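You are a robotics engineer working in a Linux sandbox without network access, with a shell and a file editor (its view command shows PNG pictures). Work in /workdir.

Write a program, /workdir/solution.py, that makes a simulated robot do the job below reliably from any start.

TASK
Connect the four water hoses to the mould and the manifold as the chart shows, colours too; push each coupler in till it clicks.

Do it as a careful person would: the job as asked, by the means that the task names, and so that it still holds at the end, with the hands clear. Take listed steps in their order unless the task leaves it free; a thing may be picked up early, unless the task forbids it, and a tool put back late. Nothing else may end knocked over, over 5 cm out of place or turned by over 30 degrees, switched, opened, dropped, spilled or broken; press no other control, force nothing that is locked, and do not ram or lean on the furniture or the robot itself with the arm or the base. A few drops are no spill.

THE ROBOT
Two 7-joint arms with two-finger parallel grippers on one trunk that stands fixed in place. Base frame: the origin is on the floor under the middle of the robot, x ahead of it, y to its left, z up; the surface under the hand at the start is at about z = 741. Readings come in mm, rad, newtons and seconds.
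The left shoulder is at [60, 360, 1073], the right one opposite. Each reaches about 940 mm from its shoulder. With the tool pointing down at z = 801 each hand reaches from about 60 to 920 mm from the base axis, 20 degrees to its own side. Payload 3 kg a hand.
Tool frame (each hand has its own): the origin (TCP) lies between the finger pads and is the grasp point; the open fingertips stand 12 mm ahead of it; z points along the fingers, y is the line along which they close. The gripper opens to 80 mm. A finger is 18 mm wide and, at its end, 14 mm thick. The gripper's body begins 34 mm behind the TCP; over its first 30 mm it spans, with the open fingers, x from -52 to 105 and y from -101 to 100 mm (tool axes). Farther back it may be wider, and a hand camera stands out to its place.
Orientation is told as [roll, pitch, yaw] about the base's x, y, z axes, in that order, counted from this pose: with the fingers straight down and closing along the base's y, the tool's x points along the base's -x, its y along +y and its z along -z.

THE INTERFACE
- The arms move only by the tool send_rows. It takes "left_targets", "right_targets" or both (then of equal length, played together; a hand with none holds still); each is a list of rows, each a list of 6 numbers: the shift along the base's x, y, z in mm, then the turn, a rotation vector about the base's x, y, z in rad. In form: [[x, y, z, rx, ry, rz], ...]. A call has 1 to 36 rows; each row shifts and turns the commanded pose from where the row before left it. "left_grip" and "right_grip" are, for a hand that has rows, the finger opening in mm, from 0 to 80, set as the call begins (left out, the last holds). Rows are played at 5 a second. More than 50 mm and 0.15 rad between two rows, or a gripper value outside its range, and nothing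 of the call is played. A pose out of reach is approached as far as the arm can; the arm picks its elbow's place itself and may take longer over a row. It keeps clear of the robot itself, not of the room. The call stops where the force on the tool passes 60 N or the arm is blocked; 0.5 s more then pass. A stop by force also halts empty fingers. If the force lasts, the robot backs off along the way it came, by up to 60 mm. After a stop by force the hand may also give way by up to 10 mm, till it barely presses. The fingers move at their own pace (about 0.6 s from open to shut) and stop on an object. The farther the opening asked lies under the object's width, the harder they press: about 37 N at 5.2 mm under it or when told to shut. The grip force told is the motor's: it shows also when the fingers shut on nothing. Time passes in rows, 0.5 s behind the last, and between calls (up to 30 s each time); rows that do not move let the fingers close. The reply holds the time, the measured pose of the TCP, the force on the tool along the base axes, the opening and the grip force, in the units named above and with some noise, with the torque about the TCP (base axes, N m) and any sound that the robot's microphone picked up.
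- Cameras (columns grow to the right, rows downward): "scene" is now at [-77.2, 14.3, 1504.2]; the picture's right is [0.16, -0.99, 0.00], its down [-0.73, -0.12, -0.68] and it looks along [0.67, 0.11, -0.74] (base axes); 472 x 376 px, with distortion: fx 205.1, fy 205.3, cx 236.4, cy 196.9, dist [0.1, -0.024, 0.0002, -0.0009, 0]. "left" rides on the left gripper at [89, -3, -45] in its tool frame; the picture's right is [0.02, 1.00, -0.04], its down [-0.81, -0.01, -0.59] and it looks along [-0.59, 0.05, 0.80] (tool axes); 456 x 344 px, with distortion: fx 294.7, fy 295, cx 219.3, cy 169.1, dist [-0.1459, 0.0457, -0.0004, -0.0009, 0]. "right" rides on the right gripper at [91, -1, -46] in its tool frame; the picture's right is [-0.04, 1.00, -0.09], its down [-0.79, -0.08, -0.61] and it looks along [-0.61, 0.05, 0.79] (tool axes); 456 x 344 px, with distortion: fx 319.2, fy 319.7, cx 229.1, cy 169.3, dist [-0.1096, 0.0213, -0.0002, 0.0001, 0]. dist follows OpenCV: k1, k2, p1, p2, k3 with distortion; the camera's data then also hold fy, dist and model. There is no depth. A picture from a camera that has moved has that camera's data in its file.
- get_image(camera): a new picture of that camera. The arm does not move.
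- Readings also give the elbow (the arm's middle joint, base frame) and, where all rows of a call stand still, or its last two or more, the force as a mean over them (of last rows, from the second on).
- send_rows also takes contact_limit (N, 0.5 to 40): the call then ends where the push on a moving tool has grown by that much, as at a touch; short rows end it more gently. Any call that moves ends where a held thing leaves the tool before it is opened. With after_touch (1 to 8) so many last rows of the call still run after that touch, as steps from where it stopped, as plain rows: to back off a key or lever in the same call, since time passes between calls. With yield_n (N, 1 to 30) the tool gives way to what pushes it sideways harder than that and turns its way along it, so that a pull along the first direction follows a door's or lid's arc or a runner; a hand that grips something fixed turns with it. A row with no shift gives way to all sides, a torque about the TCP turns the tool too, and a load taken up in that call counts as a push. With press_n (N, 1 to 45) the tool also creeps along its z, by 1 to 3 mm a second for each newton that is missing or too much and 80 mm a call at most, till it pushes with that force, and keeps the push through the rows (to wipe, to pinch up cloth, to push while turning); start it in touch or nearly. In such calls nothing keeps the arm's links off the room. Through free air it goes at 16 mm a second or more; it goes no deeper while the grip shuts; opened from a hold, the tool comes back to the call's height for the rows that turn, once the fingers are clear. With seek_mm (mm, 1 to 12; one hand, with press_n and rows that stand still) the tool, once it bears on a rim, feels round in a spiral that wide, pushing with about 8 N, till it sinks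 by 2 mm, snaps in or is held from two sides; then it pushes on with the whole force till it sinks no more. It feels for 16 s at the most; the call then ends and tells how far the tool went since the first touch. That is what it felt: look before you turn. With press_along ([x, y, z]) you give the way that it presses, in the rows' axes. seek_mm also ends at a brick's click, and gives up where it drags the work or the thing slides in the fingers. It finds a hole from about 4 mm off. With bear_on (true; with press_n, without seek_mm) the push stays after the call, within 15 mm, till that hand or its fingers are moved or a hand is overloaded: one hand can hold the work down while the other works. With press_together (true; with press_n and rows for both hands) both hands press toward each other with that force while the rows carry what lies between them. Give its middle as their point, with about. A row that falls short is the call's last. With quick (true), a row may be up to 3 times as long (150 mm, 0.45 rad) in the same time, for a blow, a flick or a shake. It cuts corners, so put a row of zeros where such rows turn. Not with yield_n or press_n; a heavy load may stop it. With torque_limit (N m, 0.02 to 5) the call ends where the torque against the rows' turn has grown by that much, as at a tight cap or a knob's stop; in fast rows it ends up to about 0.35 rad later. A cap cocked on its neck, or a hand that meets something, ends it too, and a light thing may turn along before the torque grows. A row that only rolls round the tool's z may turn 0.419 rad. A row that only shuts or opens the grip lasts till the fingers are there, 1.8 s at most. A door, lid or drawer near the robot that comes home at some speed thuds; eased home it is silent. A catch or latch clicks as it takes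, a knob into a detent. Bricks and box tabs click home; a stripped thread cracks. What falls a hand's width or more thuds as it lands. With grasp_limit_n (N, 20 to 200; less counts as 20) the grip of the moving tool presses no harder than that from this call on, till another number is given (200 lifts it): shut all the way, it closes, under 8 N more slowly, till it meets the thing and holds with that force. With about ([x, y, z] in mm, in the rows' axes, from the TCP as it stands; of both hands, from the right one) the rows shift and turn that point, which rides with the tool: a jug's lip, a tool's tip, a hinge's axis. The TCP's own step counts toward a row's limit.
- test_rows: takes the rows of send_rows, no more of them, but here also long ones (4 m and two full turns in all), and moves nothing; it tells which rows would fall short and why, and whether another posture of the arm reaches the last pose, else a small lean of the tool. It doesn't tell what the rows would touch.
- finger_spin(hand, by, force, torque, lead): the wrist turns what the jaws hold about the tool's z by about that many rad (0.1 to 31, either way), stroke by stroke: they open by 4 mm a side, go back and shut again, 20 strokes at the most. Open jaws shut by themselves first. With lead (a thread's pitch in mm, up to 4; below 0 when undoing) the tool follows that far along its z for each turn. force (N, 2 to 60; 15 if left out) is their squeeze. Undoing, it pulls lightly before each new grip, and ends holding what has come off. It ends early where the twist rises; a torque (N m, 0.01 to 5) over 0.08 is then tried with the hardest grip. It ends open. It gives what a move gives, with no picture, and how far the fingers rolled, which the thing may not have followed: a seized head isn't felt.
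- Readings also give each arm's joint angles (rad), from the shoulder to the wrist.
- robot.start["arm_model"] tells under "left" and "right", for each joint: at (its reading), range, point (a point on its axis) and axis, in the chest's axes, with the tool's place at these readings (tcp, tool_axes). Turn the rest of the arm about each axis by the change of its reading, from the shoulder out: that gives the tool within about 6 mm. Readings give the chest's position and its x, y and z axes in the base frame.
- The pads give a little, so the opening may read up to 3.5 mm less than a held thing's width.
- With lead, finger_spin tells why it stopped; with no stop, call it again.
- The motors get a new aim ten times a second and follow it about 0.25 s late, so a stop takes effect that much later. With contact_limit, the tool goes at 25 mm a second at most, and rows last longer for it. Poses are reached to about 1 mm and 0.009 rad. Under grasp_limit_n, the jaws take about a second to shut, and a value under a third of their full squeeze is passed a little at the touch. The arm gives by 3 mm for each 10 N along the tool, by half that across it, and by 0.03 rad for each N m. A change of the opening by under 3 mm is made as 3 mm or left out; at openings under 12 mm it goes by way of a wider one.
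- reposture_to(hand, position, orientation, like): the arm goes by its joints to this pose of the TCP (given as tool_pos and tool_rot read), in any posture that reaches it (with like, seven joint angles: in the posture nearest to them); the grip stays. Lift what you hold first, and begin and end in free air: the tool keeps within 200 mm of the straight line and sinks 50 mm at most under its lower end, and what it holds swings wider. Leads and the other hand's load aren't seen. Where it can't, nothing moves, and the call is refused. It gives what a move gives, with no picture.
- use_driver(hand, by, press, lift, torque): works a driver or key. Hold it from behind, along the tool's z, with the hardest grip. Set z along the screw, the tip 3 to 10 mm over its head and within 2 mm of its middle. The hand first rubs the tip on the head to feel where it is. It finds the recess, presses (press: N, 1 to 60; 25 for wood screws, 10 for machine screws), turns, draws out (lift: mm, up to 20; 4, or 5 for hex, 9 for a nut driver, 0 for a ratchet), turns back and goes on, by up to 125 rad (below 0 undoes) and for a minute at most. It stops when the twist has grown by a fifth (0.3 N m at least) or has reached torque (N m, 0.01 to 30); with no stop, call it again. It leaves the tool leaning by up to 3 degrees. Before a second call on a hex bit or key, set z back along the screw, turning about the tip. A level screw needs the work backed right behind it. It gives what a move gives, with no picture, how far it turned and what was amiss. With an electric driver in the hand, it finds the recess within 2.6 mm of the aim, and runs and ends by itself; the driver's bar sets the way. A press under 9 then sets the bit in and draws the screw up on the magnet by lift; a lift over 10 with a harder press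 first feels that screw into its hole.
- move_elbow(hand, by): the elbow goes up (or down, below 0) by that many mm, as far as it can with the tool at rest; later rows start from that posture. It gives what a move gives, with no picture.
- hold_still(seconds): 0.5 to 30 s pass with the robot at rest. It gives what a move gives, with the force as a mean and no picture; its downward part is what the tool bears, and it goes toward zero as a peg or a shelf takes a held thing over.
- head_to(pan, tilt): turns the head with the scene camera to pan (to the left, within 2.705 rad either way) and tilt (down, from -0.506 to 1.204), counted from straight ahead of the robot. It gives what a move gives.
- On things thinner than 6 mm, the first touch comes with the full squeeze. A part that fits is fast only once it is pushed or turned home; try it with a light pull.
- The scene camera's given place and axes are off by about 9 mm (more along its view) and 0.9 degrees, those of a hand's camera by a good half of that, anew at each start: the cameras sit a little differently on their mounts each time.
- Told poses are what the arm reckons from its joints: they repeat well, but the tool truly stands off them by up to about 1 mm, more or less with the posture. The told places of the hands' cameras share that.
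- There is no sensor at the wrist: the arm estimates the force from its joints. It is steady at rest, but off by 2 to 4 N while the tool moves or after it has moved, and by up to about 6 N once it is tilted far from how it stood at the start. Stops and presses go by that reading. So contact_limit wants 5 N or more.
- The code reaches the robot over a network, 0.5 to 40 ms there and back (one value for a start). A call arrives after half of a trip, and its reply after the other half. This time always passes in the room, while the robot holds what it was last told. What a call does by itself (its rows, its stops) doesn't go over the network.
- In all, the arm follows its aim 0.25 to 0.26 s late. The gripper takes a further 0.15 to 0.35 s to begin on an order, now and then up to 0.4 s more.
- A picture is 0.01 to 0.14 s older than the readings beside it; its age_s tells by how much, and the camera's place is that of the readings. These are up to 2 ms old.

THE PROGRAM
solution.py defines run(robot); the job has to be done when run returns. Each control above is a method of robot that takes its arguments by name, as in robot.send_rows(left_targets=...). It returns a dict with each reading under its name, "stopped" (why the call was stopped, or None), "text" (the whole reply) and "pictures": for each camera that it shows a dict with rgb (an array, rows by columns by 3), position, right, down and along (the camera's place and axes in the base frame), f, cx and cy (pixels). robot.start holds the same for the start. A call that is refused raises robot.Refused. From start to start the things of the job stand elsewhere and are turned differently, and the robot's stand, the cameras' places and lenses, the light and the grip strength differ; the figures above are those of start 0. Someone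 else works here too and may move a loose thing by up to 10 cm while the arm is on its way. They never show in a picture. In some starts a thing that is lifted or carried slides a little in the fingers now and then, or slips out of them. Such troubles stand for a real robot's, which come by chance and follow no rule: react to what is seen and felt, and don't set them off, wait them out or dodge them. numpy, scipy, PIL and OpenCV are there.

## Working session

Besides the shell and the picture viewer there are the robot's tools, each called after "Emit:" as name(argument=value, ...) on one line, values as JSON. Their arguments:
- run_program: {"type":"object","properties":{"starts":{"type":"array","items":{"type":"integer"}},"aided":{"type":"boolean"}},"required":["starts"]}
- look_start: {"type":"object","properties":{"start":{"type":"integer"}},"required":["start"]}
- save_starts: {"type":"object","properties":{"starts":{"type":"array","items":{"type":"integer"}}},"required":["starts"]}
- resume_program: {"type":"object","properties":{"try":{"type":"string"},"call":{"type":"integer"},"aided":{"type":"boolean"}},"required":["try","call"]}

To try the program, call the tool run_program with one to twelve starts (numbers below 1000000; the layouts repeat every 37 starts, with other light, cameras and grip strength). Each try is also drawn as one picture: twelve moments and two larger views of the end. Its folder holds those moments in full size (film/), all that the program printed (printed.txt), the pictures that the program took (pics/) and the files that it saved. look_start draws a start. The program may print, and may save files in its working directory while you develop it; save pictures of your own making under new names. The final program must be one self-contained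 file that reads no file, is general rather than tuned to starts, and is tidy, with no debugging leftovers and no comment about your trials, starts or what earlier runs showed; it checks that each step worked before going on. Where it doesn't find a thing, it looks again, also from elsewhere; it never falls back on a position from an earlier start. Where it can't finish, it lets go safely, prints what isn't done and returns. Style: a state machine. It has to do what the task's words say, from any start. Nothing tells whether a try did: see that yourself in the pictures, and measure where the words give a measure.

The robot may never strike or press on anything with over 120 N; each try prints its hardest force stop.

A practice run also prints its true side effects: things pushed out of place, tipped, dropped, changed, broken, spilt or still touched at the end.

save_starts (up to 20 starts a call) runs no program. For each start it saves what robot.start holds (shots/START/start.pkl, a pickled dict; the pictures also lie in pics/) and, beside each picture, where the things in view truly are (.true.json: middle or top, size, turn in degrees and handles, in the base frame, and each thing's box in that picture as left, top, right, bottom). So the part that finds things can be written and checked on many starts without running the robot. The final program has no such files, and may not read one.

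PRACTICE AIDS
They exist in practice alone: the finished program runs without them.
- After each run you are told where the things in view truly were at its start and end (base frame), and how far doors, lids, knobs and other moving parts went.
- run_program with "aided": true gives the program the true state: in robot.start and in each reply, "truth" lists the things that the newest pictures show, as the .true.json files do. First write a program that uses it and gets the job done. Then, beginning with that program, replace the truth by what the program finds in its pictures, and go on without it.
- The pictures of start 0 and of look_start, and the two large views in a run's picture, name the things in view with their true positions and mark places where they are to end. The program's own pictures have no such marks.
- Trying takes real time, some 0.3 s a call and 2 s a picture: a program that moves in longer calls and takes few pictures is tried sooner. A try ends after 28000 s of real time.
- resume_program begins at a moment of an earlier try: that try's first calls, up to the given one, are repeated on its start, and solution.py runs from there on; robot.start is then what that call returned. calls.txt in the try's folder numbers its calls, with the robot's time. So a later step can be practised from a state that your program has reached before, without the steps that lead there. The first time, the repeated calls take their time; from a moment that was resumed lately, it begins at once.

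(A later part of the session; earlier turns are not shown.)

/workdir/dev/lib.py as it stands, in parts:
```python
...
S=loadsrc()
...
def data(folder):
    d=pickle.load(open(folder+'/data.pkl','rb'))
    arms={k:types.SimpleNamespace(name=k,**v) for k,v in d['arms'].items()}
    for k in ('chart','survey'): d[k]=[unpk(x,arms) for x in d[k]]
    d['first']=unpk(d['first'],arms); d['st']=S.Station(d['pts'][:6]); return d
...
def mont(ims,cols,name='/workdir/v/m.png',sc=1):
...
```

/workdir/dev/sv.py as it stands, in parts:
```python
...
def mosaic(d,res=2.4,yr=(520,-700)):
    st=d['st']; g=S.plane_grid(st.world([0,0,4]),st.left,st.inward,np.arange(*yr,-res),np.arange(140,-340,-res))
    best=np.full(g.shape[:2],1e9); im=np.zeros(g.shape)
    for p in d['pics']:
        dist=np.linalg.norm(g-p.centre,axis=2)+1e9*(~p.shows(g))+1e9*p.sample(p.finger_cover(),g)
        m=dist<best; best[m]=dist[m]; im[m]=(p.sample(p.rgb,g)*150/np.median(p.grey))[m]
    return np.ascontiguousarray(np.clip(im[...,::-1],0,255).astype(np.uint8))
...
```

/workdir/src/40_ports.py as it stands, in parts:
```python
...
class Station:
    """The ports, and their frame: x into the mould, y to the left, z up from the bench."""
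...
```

```bash
cd /workdir && cat src/70_job.py dev/hooks.py dev/lib.py dev/sv.py
```

```text
# ---------------------------------------------------------------- the job

PARK = np.array([380.0, 520.0, 1130.0])     # of the left hand; the right one's is opposite
MOULD_LOOKS = [(450, 60), (450, 220), (450, -100), (560, 60), (350, 60), (560, 260), (560, -140), (350, 260)]
# In the station's frame: x, y, z and the tool's yaw, pitch and roll in degrees.
PORT_LOOKS = [(-110, 0, 185, 0, -10, 0), (-75, 0, 110, 0, -13, 0), (-115, 70, 145, -35, -13, 0),
              (-115, -70, 145, 35, -13, 0), (-75, 25, 145, 0, -13, 25), (-75, -25, 145, 0, -13, -25),
              (-65, 0, 95, 0, -33, 0), (-70, 0, 185, 0, 12, 0)]
CHART_LOOKS = [(-50, 0), (-130, 0), (-50, 100), (-50, -100), (-130, 160), (-130, -160)]
MANIFOLD_LOOKS = [(-110, -215), (-110, -300), (-160, -260), (-80, -260), (-140, -380)]
SURVEY_LOOKS = {"left": [(-50, 330), (-95, 0)], "right": [(-50, -540), (-95, -290)]}
SURVEY_SHIFTS = [(0, 0), (60, 70), (-70, -60)]
MOST_MOVES, MOST_SETBACKS = 45, 30


class Job:
    """The state machine: each state does one step, checks it and returns the next state."""

    def __init__(self, robot):
        self.robot = robot
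        self.sounds = []
        self.arms = self.left, self.right = [Arm(robot, name, self.sounds) for name in ("left", "right")]
        self.arm = self.left
        self.station = self.circuit = self.planner = self.move = None
        self.sightings = []
        self.held = None            # the coupler in the fingers, and the hand's pose when it was there
        self.holding = False
        self.seated = {}            # port: colour
        self.failures = []          # where a hold came to nothing
        self.moves = self.setbacks = self.vain_surveys = 0

    def run(self):
        state = self.find_mould
        while state:
            try:
                state = state()
            except (Setback, self.robot.Refused) as trouble:
                print(f"Setback: {trouble}")
                self.setbacks += 1
                state = self.recover if self.setbacks <= MOST_SETBACKS else self.finish
            except GiveUp as trouble:
                print(f"Giving up: {trouble}")
                state = self.finish

    # ---- helpers

    def park(self, arm):
        place = PARK * [1, arm.side, 1]
        if np.linalg.norm(arm.pose.point - place) > 20:
            if arm.pose.point[2] < ROUGH_BENCH_Z + 200:
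                arm.go(arm.pose.at(at_height(arm.pose.point, ROUGH_BENCH_Z + 220)))
            arm.go(arm.pose.at(place))

    def use(self, arm):
        """Work with this arm, the other one out of its way."""
        self.park(self.left if arm is self.right else self.right)
        self.arm = arm
        return arm

    def look_from(self, arm, x, y, z, yaw, pitch, roll=0):
        arm.go(Pose(self.station.world([x, y, z]), self.station.heading + yaw * DEG, pitch * DEG, roll * DEG))
        return arm.look()

    def measure_ports(self, arm, middle, wanted):
        """Look at the ports round y = middle from all sides, and fit their places and the camera's mount."""
        for aside in (0, -30, 30):
            for x, y, *rest in PORT_LOOKS:
                picture = self.look_from(arm, x, y + middle + aside, *rest)
                holes = [locate_hole(picture, port, self.station.left) for port in self.station.ports]
                self.sightings += [(picture, port, pixel) for port, pixel in enumerate(holes) if pixel is not None]
                ports, misses = adjust(self.station.ports, self.sightings, self.arms)
                self.station = Station(ports)
            good = [port for (picture, port, _), miss in zip(self.sightings, misses) if picture.arm is arm and miss < 1]
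            if all(good.count(port) >= 3 for port in wanted):
                return
        raise GiveUp("the ports cannot be measured")

    def close_on(self, least, most):
        self.holding = True
        if not least < self.arm.set_grip(0) < most:
            raise Setback(f"the fingers closed to {self.arm.width:.1f} mm")

    def let_go(self, opening, way):
        self.arm.set_grip(opening)
        self.holding = False
        self.arm.go(self.arm.pose.shifted(way), step=20)

    def put_down(self):
        """Lay what the hand holds on the bench, clear of the ports, and raise the hand."""
        arm = self.arm
        if self.holding and arm.width > 3:
            x, y, z = self.station.local(arm.pose.point)
            if z > 30 and x > -CHECK_DEPTH:
                arm.go(arm.pose.at(self.station.world([-CHECK_DEPTH, y, z])), step=15)
            if z > 30:
                arm.go(arm.pose.at(at_height(arm.pose.point, self.station.bench_z + 20)), contact_limit=8)
        if self.holding:
            self.let_go(GRIP_OPENING, 40 * UP)
        arm.go(arm.pose.at(at_height(arm.pose.point, max(arm.pose.point[2], ROUGH_BENCH_Z + 200))))

    # ---- states

    def find_mould(self):
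        arm = self.use(self.left)
        for x, y in MOULD_LOOKS:
            arm.go(Pose(np.array([x, y, ROUGH_BENCH_Z + 360]), 0.0, -10 * DEG), grip=80)
            row = find_port_row(arm.look())
            if row is not None:
                self.station, self.sightings = Station(row), []
                self.measure_ports(arm, 20, range(6))
                return self.study_chart
        raise GiveUp("the mould is not to be seen")

    def study_chart(self):
        for x, y in CHART_LOOKS:
            self.circuit = read_chart(self.look_from(self.left, x, y, 290, 0, -38))
            if self.circuit and tuple(colour for colour, *_ in self.circuit) == HOSES:
                return self.find_manifold
        raise GiveUp("the chart cannot be read")

    def find_manifold(self):
        arm, station = self.use(self.right), self.station
        arm.go(Pose(station.world([-150, -250, 300]), station.heading, 0.0), grip=80)
        found = {}
        for x, y in MANIFOLD_LOOKS:
            picture = self.look_from(arm, x, y, 185, 0, -10)
            for socket in find_sockets(picture, station.world([0, -350, PORT_HEIGHT]), station.left, 180):
                found.setdefault(label_colour(picture, socket, station.left), socket)
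            if "blue" in found and "red" in found:
                self.station = Station(np.r_[station.ports[:6], [found["blue"], found["red"]]])
                self.measure_ports(arm, self.station.port_ys[5:].mean() + 18, (6, 7))
                return self.survey
        raise GiveUp("the manifold is not to be seen")

    def survey(self):
        """Look over the whole bench and check the couplers that are in."""
        station, pictures = self.station, []
        shift = SURVEY_SHIFTS[self.vain_surveys % len(SURVEY_SHIFTS)]
        for arm in sorted(self.arms, key=lambda arm: arm is not self.arm):
            places = [station.world([*np.add(look, shift), 390]) for look in SURVEY_LOOKS[self.use(arm).name]]
            for place in sorted(places, key=lambda place: np.linalg.norm(place - arm.pose.point)):
                arm.go(arm.facing(place, station.heading, 30 * DEG), grip=12)
                pictures.append(arm.look())

        gaps = {}
        for colour, *ports in self.circuit:
            for port in ports:
                nearest = min(pictures, key=lambda picture: np.linalg.norm(picture.centre - station.ports[port]))
                gap = seat_gap(nearest, station, port, colour)
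                if gap is not None:
                    gaps[port, colour] = gap
        self.gaps = gaps
        doubted = [max(gaps, key=gaps.get)] if gaps and "pop" in self.sounds else []
        self.sounds.clear()
        self.seated = {port: colour for (port, colour), gap in gaps.items()
                       if port in self.seated and gap < 2.5 and (port, colour) not in doubted}
        self.half_in = [(port, colour, gap) for (port, colour), gap in gaps.items() if port not in self.seated]
        if self.half_in:
            return self.grip_in_port
        if len(self.seated) == len(station.ports):
            return self.finish
        bench = BenchMap(pictures, station, self.seated)
        self.planner = Planner(station, self.circuit, self.seated, self.arms, bench, self.failures)
        return self.choose

    def choose(self):
        if self.moves >= MOST_MOVES:
            raise GiveUp("too many attempts")
        if not self.planner.missing or self.vain_surveys >= 1:
            for move in self.planner.moves():
                if self.planner.is_passable(move) and self.arm_can_do(move):
                    self.move, self.vain_surveys = move, 0
                    self.moves += 1
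                    return self.take_coupler if move.link is None else self.take_hose
            self.failures.clear()
        self.vain_surveys += 1
        if self.vain_surveys > 2 * len(SURVEY_SHIFTS):
            raise GiveUp("no loose coupler can be found or reached")
        return self.survey

    def arm_can_do(self, move):
        arm = self.use(move.arm)
        poses = [move.grasp.shifted(200 * UP), move.grasp, *move.route]
        if move.port is not None:
            poses.append(self.planner.plug_pose(arm, move.port, move.grasp.pitch, arm.heading(move.route[-1])))
        return arm.can_go(*poses)

    def take_coupler(self):
        arm, move, expected = self.arm, self.move, self.move.end.coupler
        arm.must_go(move.grasp.shifted(200 * UP), move.grasp.shifted(110 * UP), grip=GRIP_OPENING)
        high = arm.look()
        hidden = np.maximum(self.station.cover(high, self.seated), high.finger_cover())
        found = [coupler for _, coupler in find_couplers(high, expected.centre[2], hidden)
                 if coupler.colour == expected.colour and np.linalg.norm(coupler.centre - expected.centre) < 12
                 and abs(wrap(coupler.heading - expected.heading)) < 16 * DEG]
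        if not found:
            raise Setback("the coupler is not where it was")
        arm.must_go(move.grasp.shifted(40 * UP), step=25)
        coupler, match = fit_coupler(found[0], [high, arm.look()], (4, 4, 6, 0.15, 0.1, 0.2, 0.02))
        if match < 0.75 or np.linalg.norm((coupler.centre - expected.centre)[:2]) > 12:
            raise Setback("the coupler is not to be seen clearly")
        if abs(coupler.rise) < 5 * DEG and coupler.centre[2] < self.station.bench_z + HEX_FLAT + 1.5:
            coupler.rise = 0.0

        grasp = grip_on(arm, coupler, move.grasp.pitch, arm.heading(move.grasp))
        grasp.pitch = min(grasp.pitch, 36 * DEG)
        if self.planner.room(arm, grasp, GRIP_OPENING) < 3:
            grasp.pitch = move.grasp.pitch
        arm.must_go(grasp.shifted(28 * UP))
        arm.trim(0.8)
        arm.must_go(grasp, step=5, contact_limit=10)
        arm.trim()
        self.close_on(15, 21)
        pose = arm.pose
        across = pose.axes[:, 1]
        centre = coupler.centre - across * ((coupler.centre - pose.point) @ across)
        self.held = replace(coupler, centre=centre, heading=arm.heading(pose)), pose
        return self.carry

    def take_hose(self):
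        arm, move = self.arm, self.move
        arm.must_go(move.grasp.shifted(200 * UP), move.grasp.shifted(60 * UP), step=30, grip=move.opening + 20)
        picture = arm.look()
        piece = move.end.hose[None, move.link - 2:move.link + 3]
        if picture.sample(cv2.dilate(picture.maps[move.end.coupler.colour], np.ones((15, 15))), piece).mean() < 0.6:
            raise Setback("the hose is not where it was")
        arm.must_go(move.grasp.shifted(25 * UP), step=10, grip=move.opening)
        if not arm.go(move.grasp, step=5, contact_limit=8) and arm.pose.point[2] > move.grasp.point[2] + 3:
            raise Setback("the fingers met something beside the hose")
        self.close_on(3, 12)
        return self.carry

    def carry(self):
        arm, width = self.arm, self.arm.width
        for pose in self.move.route[:-1]:
            arm.must_go(pose, step=22, turn=0.12)
            if arm.width < width - 3.5:
                raise Setback("it slipped out of the fingers")
        return self.lay_down if self.move.port is None else self.line_up

    def lay_down(self):
        goal = self.move.route[-1]
        self.arm.must_go(goal.shifted(35 * UP), step=20)
        self.arm.go(goal, step=5, contact_limit=7)
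        self.let_go(GRIP_OPENING, 130 * UP)
        return self.survey

    def line_up(self):
        """See how the coupler sits in the fingers, and bring its spigot before the port."""
        arm, station, goal = self.arm, self.station, self.move.route[-1]
        arm.must_go(goal, step=20)
        picture = arm.look()
        pose = arm.pose
        coupler, match = fit_coupler(self.held[0].carried(self.held[1], pose), [picture], (3, 1, 3, 0.02, 0.02, 0.3, 0.001))
        if match < 0.85:
            raise Setback("the coupler has slid in the fingers")
        level = Pose(pose.point, pose.yaw + wrap(station.heading - coupler.heading),
                     np.clip(pose.pitch - coupler.rise, 20 * DEG, 38 * DEG))
        self.mouth = level.shifted(station.ports[self.move.port] - coupler.carried(pose, level).point(TIP))
        self.target = self.move.port, coupler.colour
        arm.must_go(self.mouth.shifted(-30 * station.inward + 8 * UP), step=20)
        arm.must_go(self.mouth.shifted(-5 * station.inward), step=10)
        arm.trim()
        return self.push_in

    def grip_in_port(self):
        """Take hold of a coupler that is in its port but not home."""
        station = self.station
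        port, colour, gap = self.half_in[0]
        coupler = Coupler(colour, station.ports[port] - (HEX_FRONT + gap) * station.inward, station.heading)
        arm = self.use(min(self.arms, key=lambda arm: np.linalg.norm(arm.shoulder - coupler.centre)))
        grasp = grip_on(arm, coupler, LEANS[0], station.heading)
        arm.must_go(grasp.shifted(150 * UP - 25 * station.inward), grasp.shifted(30 * UP - 5 * station.inward),
                    grip=GRIP_OPENING)
        arm.must_go(grasp, step=5, contact_limit=10)
        arm.trim()
        self.close_on(15, 21)
        self.mouth, self.target = grasp.shifted((gap + HEX_FRONT - TIP) * station.inward), (port, colour)
        return self.push_in

    def push_in(self):
        arm, inward = self.arm, self.station.inward
        port, colour = self.target
        heard = len(self.sounds)
        for force in (25, 45):
            arm.play(arm.REST * 3, press_n=force, press_along=inward.tolist(), seek_mm=5)
            if self.sounds[heard:][-1:] == ["snap"]:
                break
        else:
            raise Setback("the coupler did not snap in")
        self.seated[port] = colour
        self.let_go(GRIP_OPENING + 1, 70 * UP - 20 * inward)
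        return self.survey

    def recover(self):
        if self.move:
            self.failures.append(self.move.grasp.point)
        self.put_down()
        return self.survey if self.station and len(self.station.ports) == 8 else self.find_mould

    def finish(self):
        try:
            self.put_down()
            for arm in self.arms:
                self.park(arm)
        except self.robot.Refused as trouble:
            print(f"The hands could not be parked: {trouble}")
        names = [*"123456", "SUPPLY", "RETURN"]
        undone = [f"{colour} hose to {names[port]}" for colour, *ports in self.circuit or () for port in ports
                  if port not in self.seated]
        if self.circuit and not undone:
            print("All four hoses are connected.")
        else:
            print("Not done:", ", ".join(undone) or "all four hoses")


def run(robot):
    Job(robot).run()


# ================= dev hooks
import pickle, time, traceback
np.set_printoptions(precision=1, suppress=True, linewidth=200)
_L = open('log.txt', 'w'); _J = None; _T = {}; _N = [0]
def log(*a): print(*a, file=_L, flush=True)
def _c(c): return f"{c.colour[:3]}{_J.station.local(c.centre)} h{wrap(c.heading-_J.station.heading)/DEG:.1f} r{c.rise/DEG:.1f} ro{c.roll/DEG:.0f} s{c.scale:.3f}"
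def _pk(p): return dict(p.__dict__, arm=p.arm.name, maps=None, grey=None, rgb=np.clip(p.rgb.round(), 1, 255).astype(np.uint8))
def _arms(): return {a.name: dict(mount_error=a.mount_error, camera_axes=a.camera_axes, camera_place=a.camera_place) for a in _J.arms}
class _R:
    def __init__(s, r): s.r = r; s.start = r.start; s.Refused = r.Refused; s.n = 0; s.truth = []
    def __getattr__(s, k):
        def f(**kw):
            s.n += 1; o = getattr(s.r, k)(**kw)
            if o.get('truth'): s.truth = o['truth']
            if k == 'test_rows':
                if 'fall short' in o['text']: log('    test:', o['text'][:160])
            elif k != 'get_image' and (o.get('stopped') or o.get('heard') or 'press_n' in kw):
                a = _J.arm.name
                log(f"    call {s.n} stopped={o.get('stopped')} heard={o.get('heard')} F={o.get(a+'_force')} at {_J.station.local(o[a+'_tool_pos']) if _J.station else ''} w={o[a+'_width']}", [l for l in o['text'].split('\n') if not re.match('left_|right_|chest|head|clock|heard', l)] if 'press_n' in kw else '')
            return o
        return f
_fit = fit_coupler
def fit_coupler(g, ps, spread):
    c, q = _fit(g, ps, spread)
    t = [(_J.station.local(t['centre']), round(wrap((t['yaw']+90)*DEG-_J.station.heading)/DEG), t['tilt']) for t in _J.robot.truth if 'coupler' in t['name'] and 'yaw' in t and np.linalg.norm(t['centre']-c.centre) < 12]
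    log('    fit', _c(g), '->', _c(c), f'q{q:.2f}', *(t[0] if t else ()))
    pickle.dump(dict(pts=_J.station.ports, arms=_arms(), pics=[_pk(p) for p in ps], guess=g.__dict__, fit=c.__dict__), open(f'fit{_J.robot.n:04d}.pkl', 'wb'))
    return c, q
_BM = BenchMap.__init__
def _bm(s, ps, st, seated):
    pickle.dump(dict(pts=st.ports, arms=_arms(), pics=[_pk(p) for p in ps], seated=dict(seated), failures=list(_J.failures)), open(f'sv{_J.robot.n:04d}.pkl', 'wb')); _BM(s, ps, st, seated)
BenchMap.__init__ = _bm
def _wrap(name):
    f = getattr(Job, name)
    def g(s):
        t = time.process_time(); n = s.robot.n
        try: r = f(s)
        except Exception as e:
            log(f'{n} {name} RAISED', repr(e), s.station.local(s.arm.pose.point) if s.station else ''); raise
        x = ''
        if name == 'survey': x = {p: round(float(v), 1) for (p, _), v in sorted(s.gaps.items())}
        if name == 'choose' and r != s.survey:
            m = s.move; x = f"miss {s.planner.missing} {m.arm.name} {_c(m.end.coupler)[:-16]} anchor {m.end.anchor} port {m.port} link {m.link} cost {m.cost:.1f} lean {m.grasp.pitch/DEG:.0f} route " + ' '.join(f"{s.station.local(p.point)[:2].round().astype(int)}@{(m.arm.heading(p)-s.station.heading)/DEG:.0f}" for p in m.route[:-1])
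        if name in ('take_coupler', 'take_hose'): x = f'w {s.arm.width}'
        if name == 'line_up': x = f'mouth {s.station.local(s.mouth.point)} at {s.station.local(s.arm.pose.point)} pitch {s.mouth.pitch/DEG:.1f} F {s.arm.force} w {s.arm.width}'
        if name not in ('carry', 'push_in', 'lay_down'): log(f"{n} {name} t={s.arm.reply['clock']:.0f} cpu{time.process_time()-t:.0f}", x)
        return r
    setattr(Job, name, g)
for _n in 'find_mould study_chart find_manifold survey choose take_coupler take_hose carry lay_down line_up grip_in_port push_in recover finish'.split(): _wrap(_n)
def run(robot):
    global _J
    _J = Job(_R(robot))
    try: _J.run()
    except Exception: log(traceback.format_exc()); raise
    log('END moves', _J.moves, 'setbacks', _J.setbacks, 'seated', len(_J.seated))
import sys,glob,pickle,types,numpy as np,cv2
def loadsrc():
    m=types.ModuleType('sol'); sys.modules['sol']=m
    for f in sorted(glob.glob('/workdir/src/*.py')): exec(compile(open(f).read(),f,'exec'),m.__dict__)
    return m
S=loadsrc()
def unpk(d,arms):
    p=S.Picture.__new__(S.Picture); p.__dict__.update(d); p.arm=arms[d['arm']]
    p.rgb=d['rgb'].astype(np.float32); p.grey=p.rgb.mean(2); p.maps=p._colour_maps(); return p
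def data(folder):
    d=pickle.load(open(folder+'/data.pkl','rb'))
    arms={k:types.SimpleNamespace(name=k,**v) for k,v in d['arms'].items()}
    for k in ('chart','survey'): d[k]=[unpk(x,arms) for x in d[k]]
    d['first']=unpk(d['first'],arms); d['st']=S.Station(d['pts'][:6]); return d
def bgr(p,rot=True):
    a=np.clip(p.rgb[...,::-1],0,255).astype(np.uint8)
    return np.ascontiguousarray(a[::-1,::-1] if rot else a)
def mont(ims,cols,name='/workdir/v/m.png',sc=1):
    h=max(i.shape[0] for i in ims); w=max(i.shape[1] for i in ims)
    ims=[np.clip(i,0,255).astype(np.uint8) for i in ims]
    ims=[np.dstack([i]*3) if i.ndim==2 else i for i in ims]
    ims=[np.pad(i,((0,h-i.shape[0]+2),(0,w-i.shape[1]+2),(0,0))) for i in ims]
    while len(ims)%cols: ims.append(ims[0]*0)
    o=np.vstack([np.hstack(ims[i:i+cols]) for i in range(0,len(ims),cols)])
    if sc!=1: o=cv2.resize(o,None,fx=sc,fy=sc,interpolation=cv2.INTER_AREA if sc<1 else cv2.INTER_CUBIC)
    cv2.imwrite(name,o)
import json
def frompng(f,arm=None,width=80.):
    j=json.load(open(f[:-4]+'.json')); j['rgb']=cv2.imread(f)[...,::-1]
    arm=arm or types.SimpleNamespace(name='x',mount_error=np.zeros(6)); arm.width=width
    return S.Picture(j,arm)
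def overlay(p,c,half=70,sc=2):
    H,W=p.grey.shape; u=p.project(c.point(3.)).round().astype(int)
    gx,gy=np.meshgrid(np.arange(-half,half,1/sc)+u[0],np.arange(-half,half,1/sc)+u[1])
    im=cv2.remap((255*(bgr(p,False)/255.)**.7).astype(np.uint8),gx.astype(np.float32),gy.astype(np.float32),cv2.INTER_CUBIC)
    m=c.brass(p,np.c_[gx.ravel(),gy.ravel()],.3).reshape(gx.shape)>.5
    cv2.drawContours(im,cv2.findContours(m.astype(np.uint8),cv2.RETR_LIST,cv2.CHAIN_APPROX_NONE)[0],-1,(0,255,0),1)
    m=cv2.remap(p.finger_cover(),gx.astype(np.float32),gy.astype(np.float32),cv2.INTER_LINEAR)>.5
    cv2.drawContours(im,cv2.findContours(m.astype(np.uint8),cv2.RETR_LIST,cv2.CHAIN_APPROX_NONE)[0],-1,(255,255,0),1)
    return im
"""sv.py folder i j k ... : survey mosaics"""
import sys; sys.path.insert(0,'/workdir/dev')
from lib import *
def load(f):
    d=pickle.load(open(f,'rb')); arms={k:types.SimpleNamespace(name=k,**v) for k,v in d['arms'].items()}
    d['pics']=[unpk(x,arms) for x in d['pics']]; d['st']=S.Station(d['pts']); return d
def mosaic(d,res=2.4,yr=(520,-700)):
    st=d['st']; g=S.plane_grid(st.world([0,0,4]),st.left,st.inward,np.arange(*yr,-res),np.arange(140,-340,-res))
    best=np.full(g.shape[:2],1e9); im=np.zeros(g.shape)
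    for p in d['pics']:
        dist=np.linalg.norm(g-p.centre,axis=2)+1e9*(~p.shows(g))+1e9*p.sample(p.finger_cover(),g)
        m=dist<best; best[m]=dist[m]; im[m]=(p.sample(p.rgb,g)*150/np.median(p.grey))[m]
    return np.ascontiguousarray(np.clip(im[...,::-1],0,255).astype(np.uint8))
if __name__=='__main__':
    ims=[]
    for a in sys.argv[1:]:
        if not a.lstrip('-').isdigit(): folder=a; fs=sorted(glob.glob(f'/workdir/runs/{a}/sv*.pkl')); continue
        if int(a)>=len(fs): continue
        im=mosaic(load(fs[int(a)])); cv2.putText(im,f'{folder[9:]} #{a} {fs[int(a)][-8:-4]}',(4,14),0,.5,(0,255,255),1); ims.append(im)
    mont(ims,3)
```

```bash
cd /workdir && ls runs && ls runs/011_* && cat > /tmp/a.py <<'E'
import sys; sys.path.insert(0,'/workdir/dev')
from lib import *
from sv import mosaic
ims=[]
for f in sorted(glob.glob('runs/010_*')):
    try: d=data(f)
    except Exception as e: print(f,e); continue
    d['pics']=d['survey']; d['st']=S.Station(d['pts'])
    im=mosaic(d); cv2.putText(im,f[9:],(4,14),0,.5,(0,255,255),1); ims.append(im)
for f in sorted(glob.glob('runs/009_*')):
    try: d=data(f)
    except Exception as e: print(f,e); continue
    d['pics']=d['survey']; d['st']=S.Station(d['pts'])
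    im=mosaic(d); cv2.putText(im,f[9:],(4,14),0,.5,(0,255,255),1); ims.append(im)
mont(ims,3)
E
python /tmp/a.py
```

```text
003_start0
004_start0
005_start0
006_start0
006_start37
006_start74
007_start0
008_start0
009_start0
009_start14
010_start1
010_start10
010_start11
010_start12
010_start2
010_start3
010_start4
010_start5
010_start6
010_start7
010_start8
010_start9
011_start0
011_start5
runs/011_start0:
calls.txt
film
film.png
fit0082.pkl
fit0095.pkl
fit0152.pkl
fit0365.pkl
fit0497.pkl
fit0511.pkl
fit0707.pkl
fit1197.pkl
fit1206.pkl
fit1246.pkl
fit1351.pkl
fit1470.pkl
log.txt
pics
printed.txt
solution.py
sv0073.pkl
sv0113.pkl
sv0141.pkl
sv0175.pkl
sv0188.pkl
sv0207.pkl
sv0220.pkl
sv0239.pkl
sv0252.pkl
sv0271.pkl
sv0284.pkl
sv0303.pkl
sv0316.pkl
sv0344.pkl
sv0357.pkl
sv0393.pkl
sv0406.pkl
sv0435.pkl
sv0448.pkl
sv0476.pkl
sv0489.pkl
sv0531.pkl
sv0544.pkl
sv0685.pkl
sv0698.pkl
sv0727.pkl
sv0740.pkl
sv0759.pkl
sv0772.pkl
sv0791.pkl
sv0804.pkl
sv0823.pkl
sv0836.pkl
sv0855.pkl
sv0868.pkl
sv0887.pkl
sv0900.pkl
sv0919.pkl
sv0932.pkl
sv0951.pkl
sv0964.pkl
sv0983.pkl
sv0996.pkl
sv1015.pkl
sv1028.pkl
sv1047.pkl
sv1060.pkl
sv1079.pkl
sv1092.pkl
sv1111.pkl
sv1124.pkl
sv1143.pkl
sv1156.pkl
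sv1175.pkl
sv1188.pkl
sv1224.pkl
sv1237.pkl
sv1266.pkl
sv1279.pkl
sv1298.pkl
sv1311.pkl
sv1330.pkl
sv1343.pkl
sv1374.pkl
sv1387.pkl
sv1416.pkl
sv1429.pkl
sv1449.pkl
sv1462.pkl

runs/011_start5:
calls.txt
film
film.png
fit0081.pkl
fit0091.pkl
fit0118.pkl
fit0127.pkl
fit0183.pkl
fit0194.pkl
fit0225.pkl
fit0259.pkl
fit0300.pkl
fit0333.pkl
fit0367.pkl
fit0400.pkl
fit0434.pkl
fit0470.pkl
fit0504.pkl
fit0538.pkl
fit0572.pkl
fit0605.pkl
fit0640.pkl
fit0677.pkl
fit0715.pkl
fit0748.pkl
fit0785.pkl
fit0820.pkl
fit0853.pkl
fit0887.pkl
fit0924.pkl
fit0958.pkl
fit0995.pkl
fit1029.pkl
fit1067.pkl
fit1105.pkl
fit1142.pkl
fit1177.pkl
fit1212.pkl
fit1247.pkl
fit1280.pkl
fit1315.pkl
fit1351.pkl
fit1386.pkl
fit1420.pkl
fit1454.pkl
fit1488.pkl
fit1522.pkl
fit1556.pkl
fit1594.pkl
fit1631.pkl
log.txt
pics
printed.txt
solution.py
sv0073.pkl
sv0110.pkl
sv0146.pkl
sv0174.pkl
sv0216.pkl
sv0249.pkl
sv0290.pkl
sv0323.pkl
sv0357.pkl
sv0390.pkl
sv0424.pkl
sv0460.pkl
sv0494.pkl
sv0528.pkl
sv0562.pkl
sv0595.pkl
sv0630.pkl
sv0667.pkl
sv0705.pkl
sv0738.pkl
sv0775.pkl
sv0810.pkl
sv0843.pkl
sv0877.pkl
sv0914.pkl
sv0948.pkl
sv0985.pkl
sv1019.pkl
sv1057.pkl
sv1095.pkl
sv1132.pkl
sv1167.pkl
sv1202.pkl
sv1237.pkl
sv1270.pkl
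sv1305.pkl
sv1341.pkl
sv1376.pkl
sv1410.pkl
sv1444.pkl
sv1478.pkl
sv1512.pkl
sv1546.pkl
sv1584.pkl
sv1621.pkl
sv1655.pkl
runs/010_start6 [Errno 2] No such file or directory: 'runs/010_start6/data.pkl'
```

View /workdir/v/m.png

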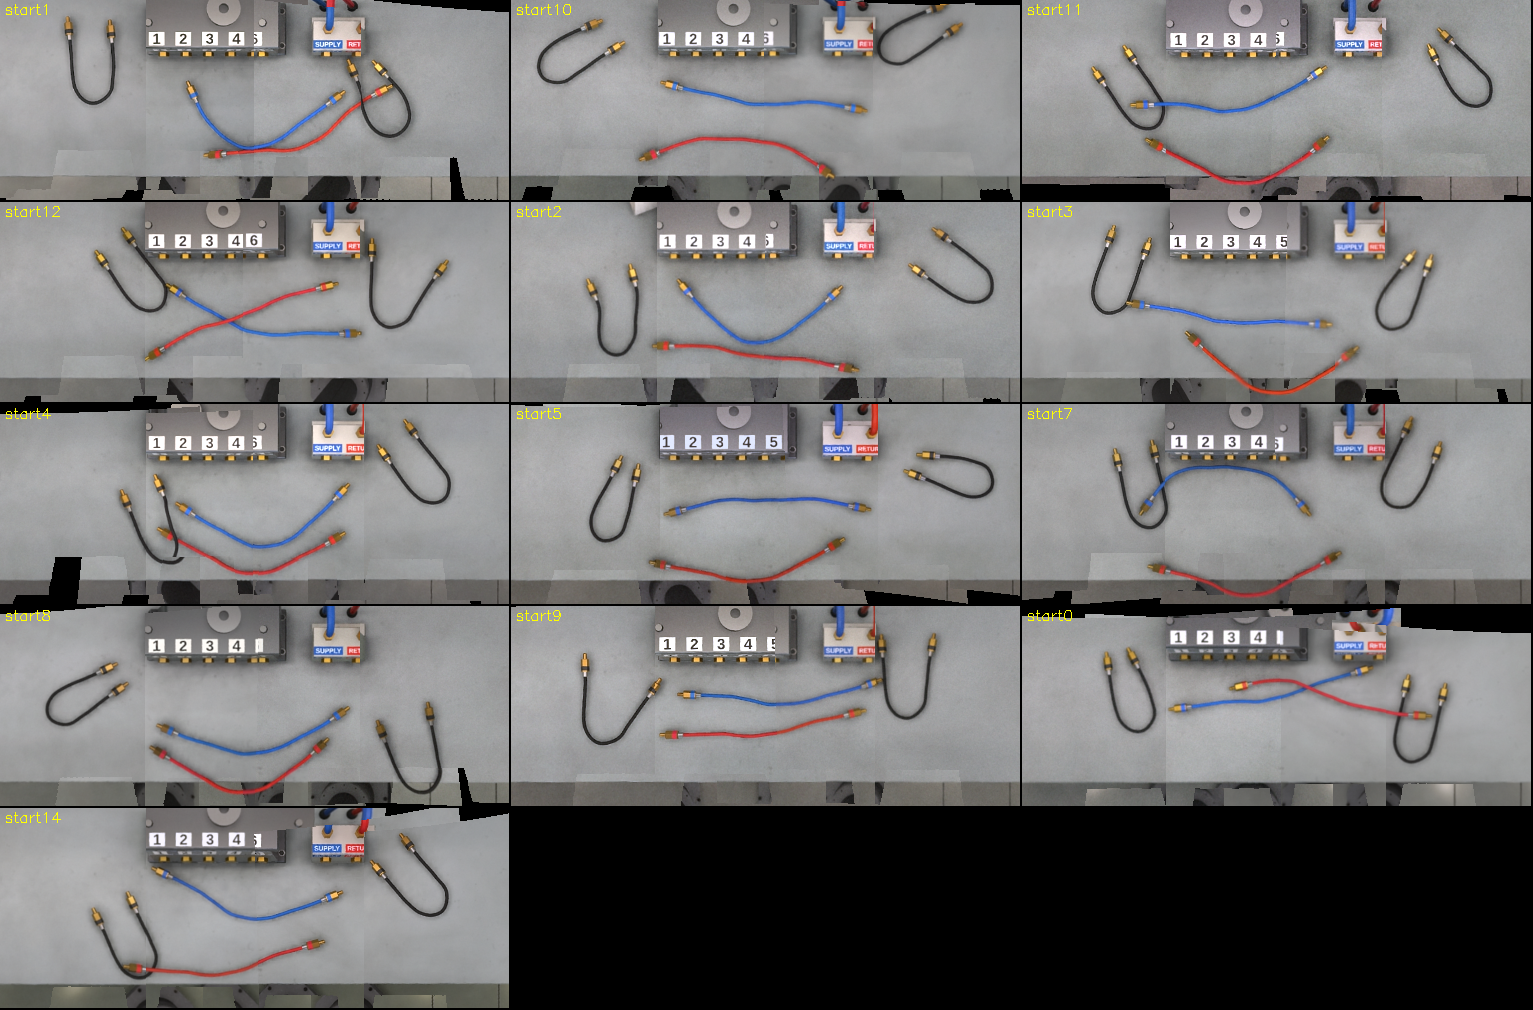

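```bash
cd /workdir && python dev/sv.py 011_start0 0 1 2 3 4 13 14 15 16 17 18 19 20 21 22 23 011_start5 0 1 2 3 4 && grep -v "^    test" runs/011_start5/log.txt | head -40 | cut -c1-260
```

```text
0 find_mould t=27 cpu2 
28 study_chart t=30 cpu0 
31 find_manifold t=61 cpu3 
60 survey t=84 cpu2 {}
73 choose t=84 cpu0 miss 0 left red[-242.8  163.     8.5] h76.8 anchor None port 5 link None cost 2.6 lean 25 route [-244  159]@77 [-244  159]@77 [-200 -120]@0 [-125 -120]@0
    fit red[-240.5  162.9    8.5] h76.8 r0.0 ro0 s1.000 -> red[-240.5  165.6    8.9] h78.0 r-3.0 ro-1 s0.991 q0.95 [-240.3  166.8    8.4] 78 90
74 take_coupler t=97 cpu0 w 18.6
    fit red[-121.1 -120.4   73.1] h0.1 r-0.1 ro-1 s0.991 -> red[-120.8 -120.2   73.1] h0.3 r-0.3 ro-0 s0.991 q0.99 [-120.4 -120.7   72.4] 1 90
88 line_up t=109 cpu0 mouth [ -29.7 -120.    59.4] at [ -34.7 -120.5   59.5] pitch 25.2 F [ 1.5  0.8 -1.1] w 18.6
    call 95 stopped=stopped in row 3 (left hand): it sank and bears again, or is held from two sides; the commanded pose is now the measured one heard=snap F=[-0.2, 2.9, -1.7] at [ -15.6 -119.9   59.6] w=18.6 ["left joints allow a turn about the tool's z of: [
97 survey t=131 cpu2 {5: 0.4}
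110 choose t=131 cpu0 miss 0 right red[-228.3 -393.8    8.5] h-73.2 anchor 5 port 7 link None cost 1.8 lean 25 route [-229 -390]@-73 [-229 -390]@-73 [-125 -323]@0
    fit red[-226.1 -390.9    8.5] h-73.2 r0.0 ro0 s1.000 -> red[-226.6 -391.7    7.5] h-73.9 r-2.5 ro-1 s0.998 q0.97 [-226.2 -392.1    8.4] -74 90
111 take_coupler t=144 cpu0 w 18.6
    fit red[-119.7 -323.    72.6] h0.4 r0.0 ro-1 s0.998 -> red[-114.4 -323.4   78.6] h-0.7 r-5.7 ro-24 s0.998 q0.91 [-119.2 -322.8   73.4] 2 91
124 line_up t=154 cpu0 mouth [ -35.1 -322.4   52.4] at [ -39.9 -322.2   52.2] pitch 30.7 F [-3.2  0.  -0.1] w 18.6
    call 131 stopped=stopped in row 3 (right hand): it sank and bears again, or is held from two sides; the commanded pose is now the measured one heard=snap F=[-4.7, -0.3, -0.6] at [ -16.5 -322.6   58.4] w=18.6 ["right joints allow a turn about the tool's z o
133 survey t=176 cpu1 {5: 0.4, 7: 0.5}
146 choose t=176 cpu6 miss 0 left blu[-117.3  125.7    8.5] h106.8 anchor None port None link 3 cost 1.8 lean 0 route [-104   73]@-53 [-150   73]@-53 [-140  113]@-53
147 take_hose t=193 cpu0 w 5.9
161 survey t=217 cpu1 {5: 0.4, 7: 0.4}
174 choose t=212 cpu0 miss 0 left blu[-173.1  158.2    8.5] h129.3 anchor None port 6 link None cost 2.9 lean 25 route [-171  155]@129 [-200  155]@129 [-200 -257]@0 [-125 -257]@0
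    fit blu[-170.9  158.3    8.5] h129.3 r0.0 ro0 s1.000 -> blu[-172.8  159.1    9.8] h126.2 r-3.4 ro0 s0.978 q0.92 [-172.1  159.9    8.4] 126 90
176 take_coupler t=235 cpu0 w 18.6
    fit blu[-120.7 -256.4   72.7] h-0.0 r-0.2 ro0 s0.978 -> blu[-120.6 -256.3   72.2] h0.3 r-0.2 ro1 s0.978 q0.99 [-120.3 -255.8   71.4] 1 90
191 line_up t=250 cpu0 mouth [ -29.1 -256.8   59.9] at [ -33.6 -257.2   60.4] pitch 25.1 F [ 0.6  0.3 -0.7] w 18.6
    call 201 stopped=stopped in row 3 (left hand): it sank and bears again, or is held from two sides; the commanded pose is now the measured one heard=snap F=[1.0, 0.0, -1.8] at [ -15.4 -257.    60.5] w=18.6 ["left joints allow a turn about the tool's z of: [
203 survey t=276 cpu1 {5: 0.4, 6: -0.5, 7: 0.5}
216 choose t=276 cpu2 miss 0 right blu[ -63.2 -434.1    8.5] h-5.7 anchor 6 port None link None cost 1.3 lean 33 route [ -67 -434]@-6 [-150 -434]@-6 [-140 -434]@-120
    fit blu[ -63.1 -433.4    8.5] h-5.7 r0.0 ro0 s1.000 -> blu[ -58.4 -435.1   12.7] h-9.8 r-3.0 ro-25 s1.074 q0.85 [ -60.8 -434.     8.4] -8 90
218 take_coupler t=291 cpu0 w 18.4
236 survey t=319 cpu1 {5: 0.6, 6: -0.5, 7: 0.5}
249 choose t=313 cpu2 miss 0 right blu[-162.1 -502.3    8.5] h-58.2 anchor 6 port None link None cost 1.2 lean 25 route [-164 -499]@-58 [-164 -499]@-58 [-140 -459]@-173
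    fit blu[-162.  -500.7    8.5] h-58.2 r0.0 ro0 s1.000 -> blu[-162.7 -502.2    8.3] h-55.7 r-1.2 ro1 s0.990 q0.91 [-161.8 -502.1    8.4] -56 90
252 take_coupler t=343 cpu0 w 18.6
277 survey t=375 cpu1 {5: 0.6, 6: -0.5, 7: 0.4}
290 choose t=366 cpu2 miss 0 right blu[-179.1 -596.2    8.5] h-88.2 anchor 6 port None link None cost 1.3 lean 25 route [-179 -592]@-88 [-178 -589]@-88 [-140 -552]@-203
    fit blu[-178.2 -590.9    8.5] h-88.2 r0.0 ro0 s1.000 -> blu[-178.1 -593.7    8.9] h-88.4 r-2.6 ro0 s0.989 q0.92 [-178.  -593.7    8.4] -88 90
293 take_coupler t=393 cpu0 w 18.6
310 survey t=424 cpu1 {5: 0.5, 6: -0.8, 7: 0.2}
```

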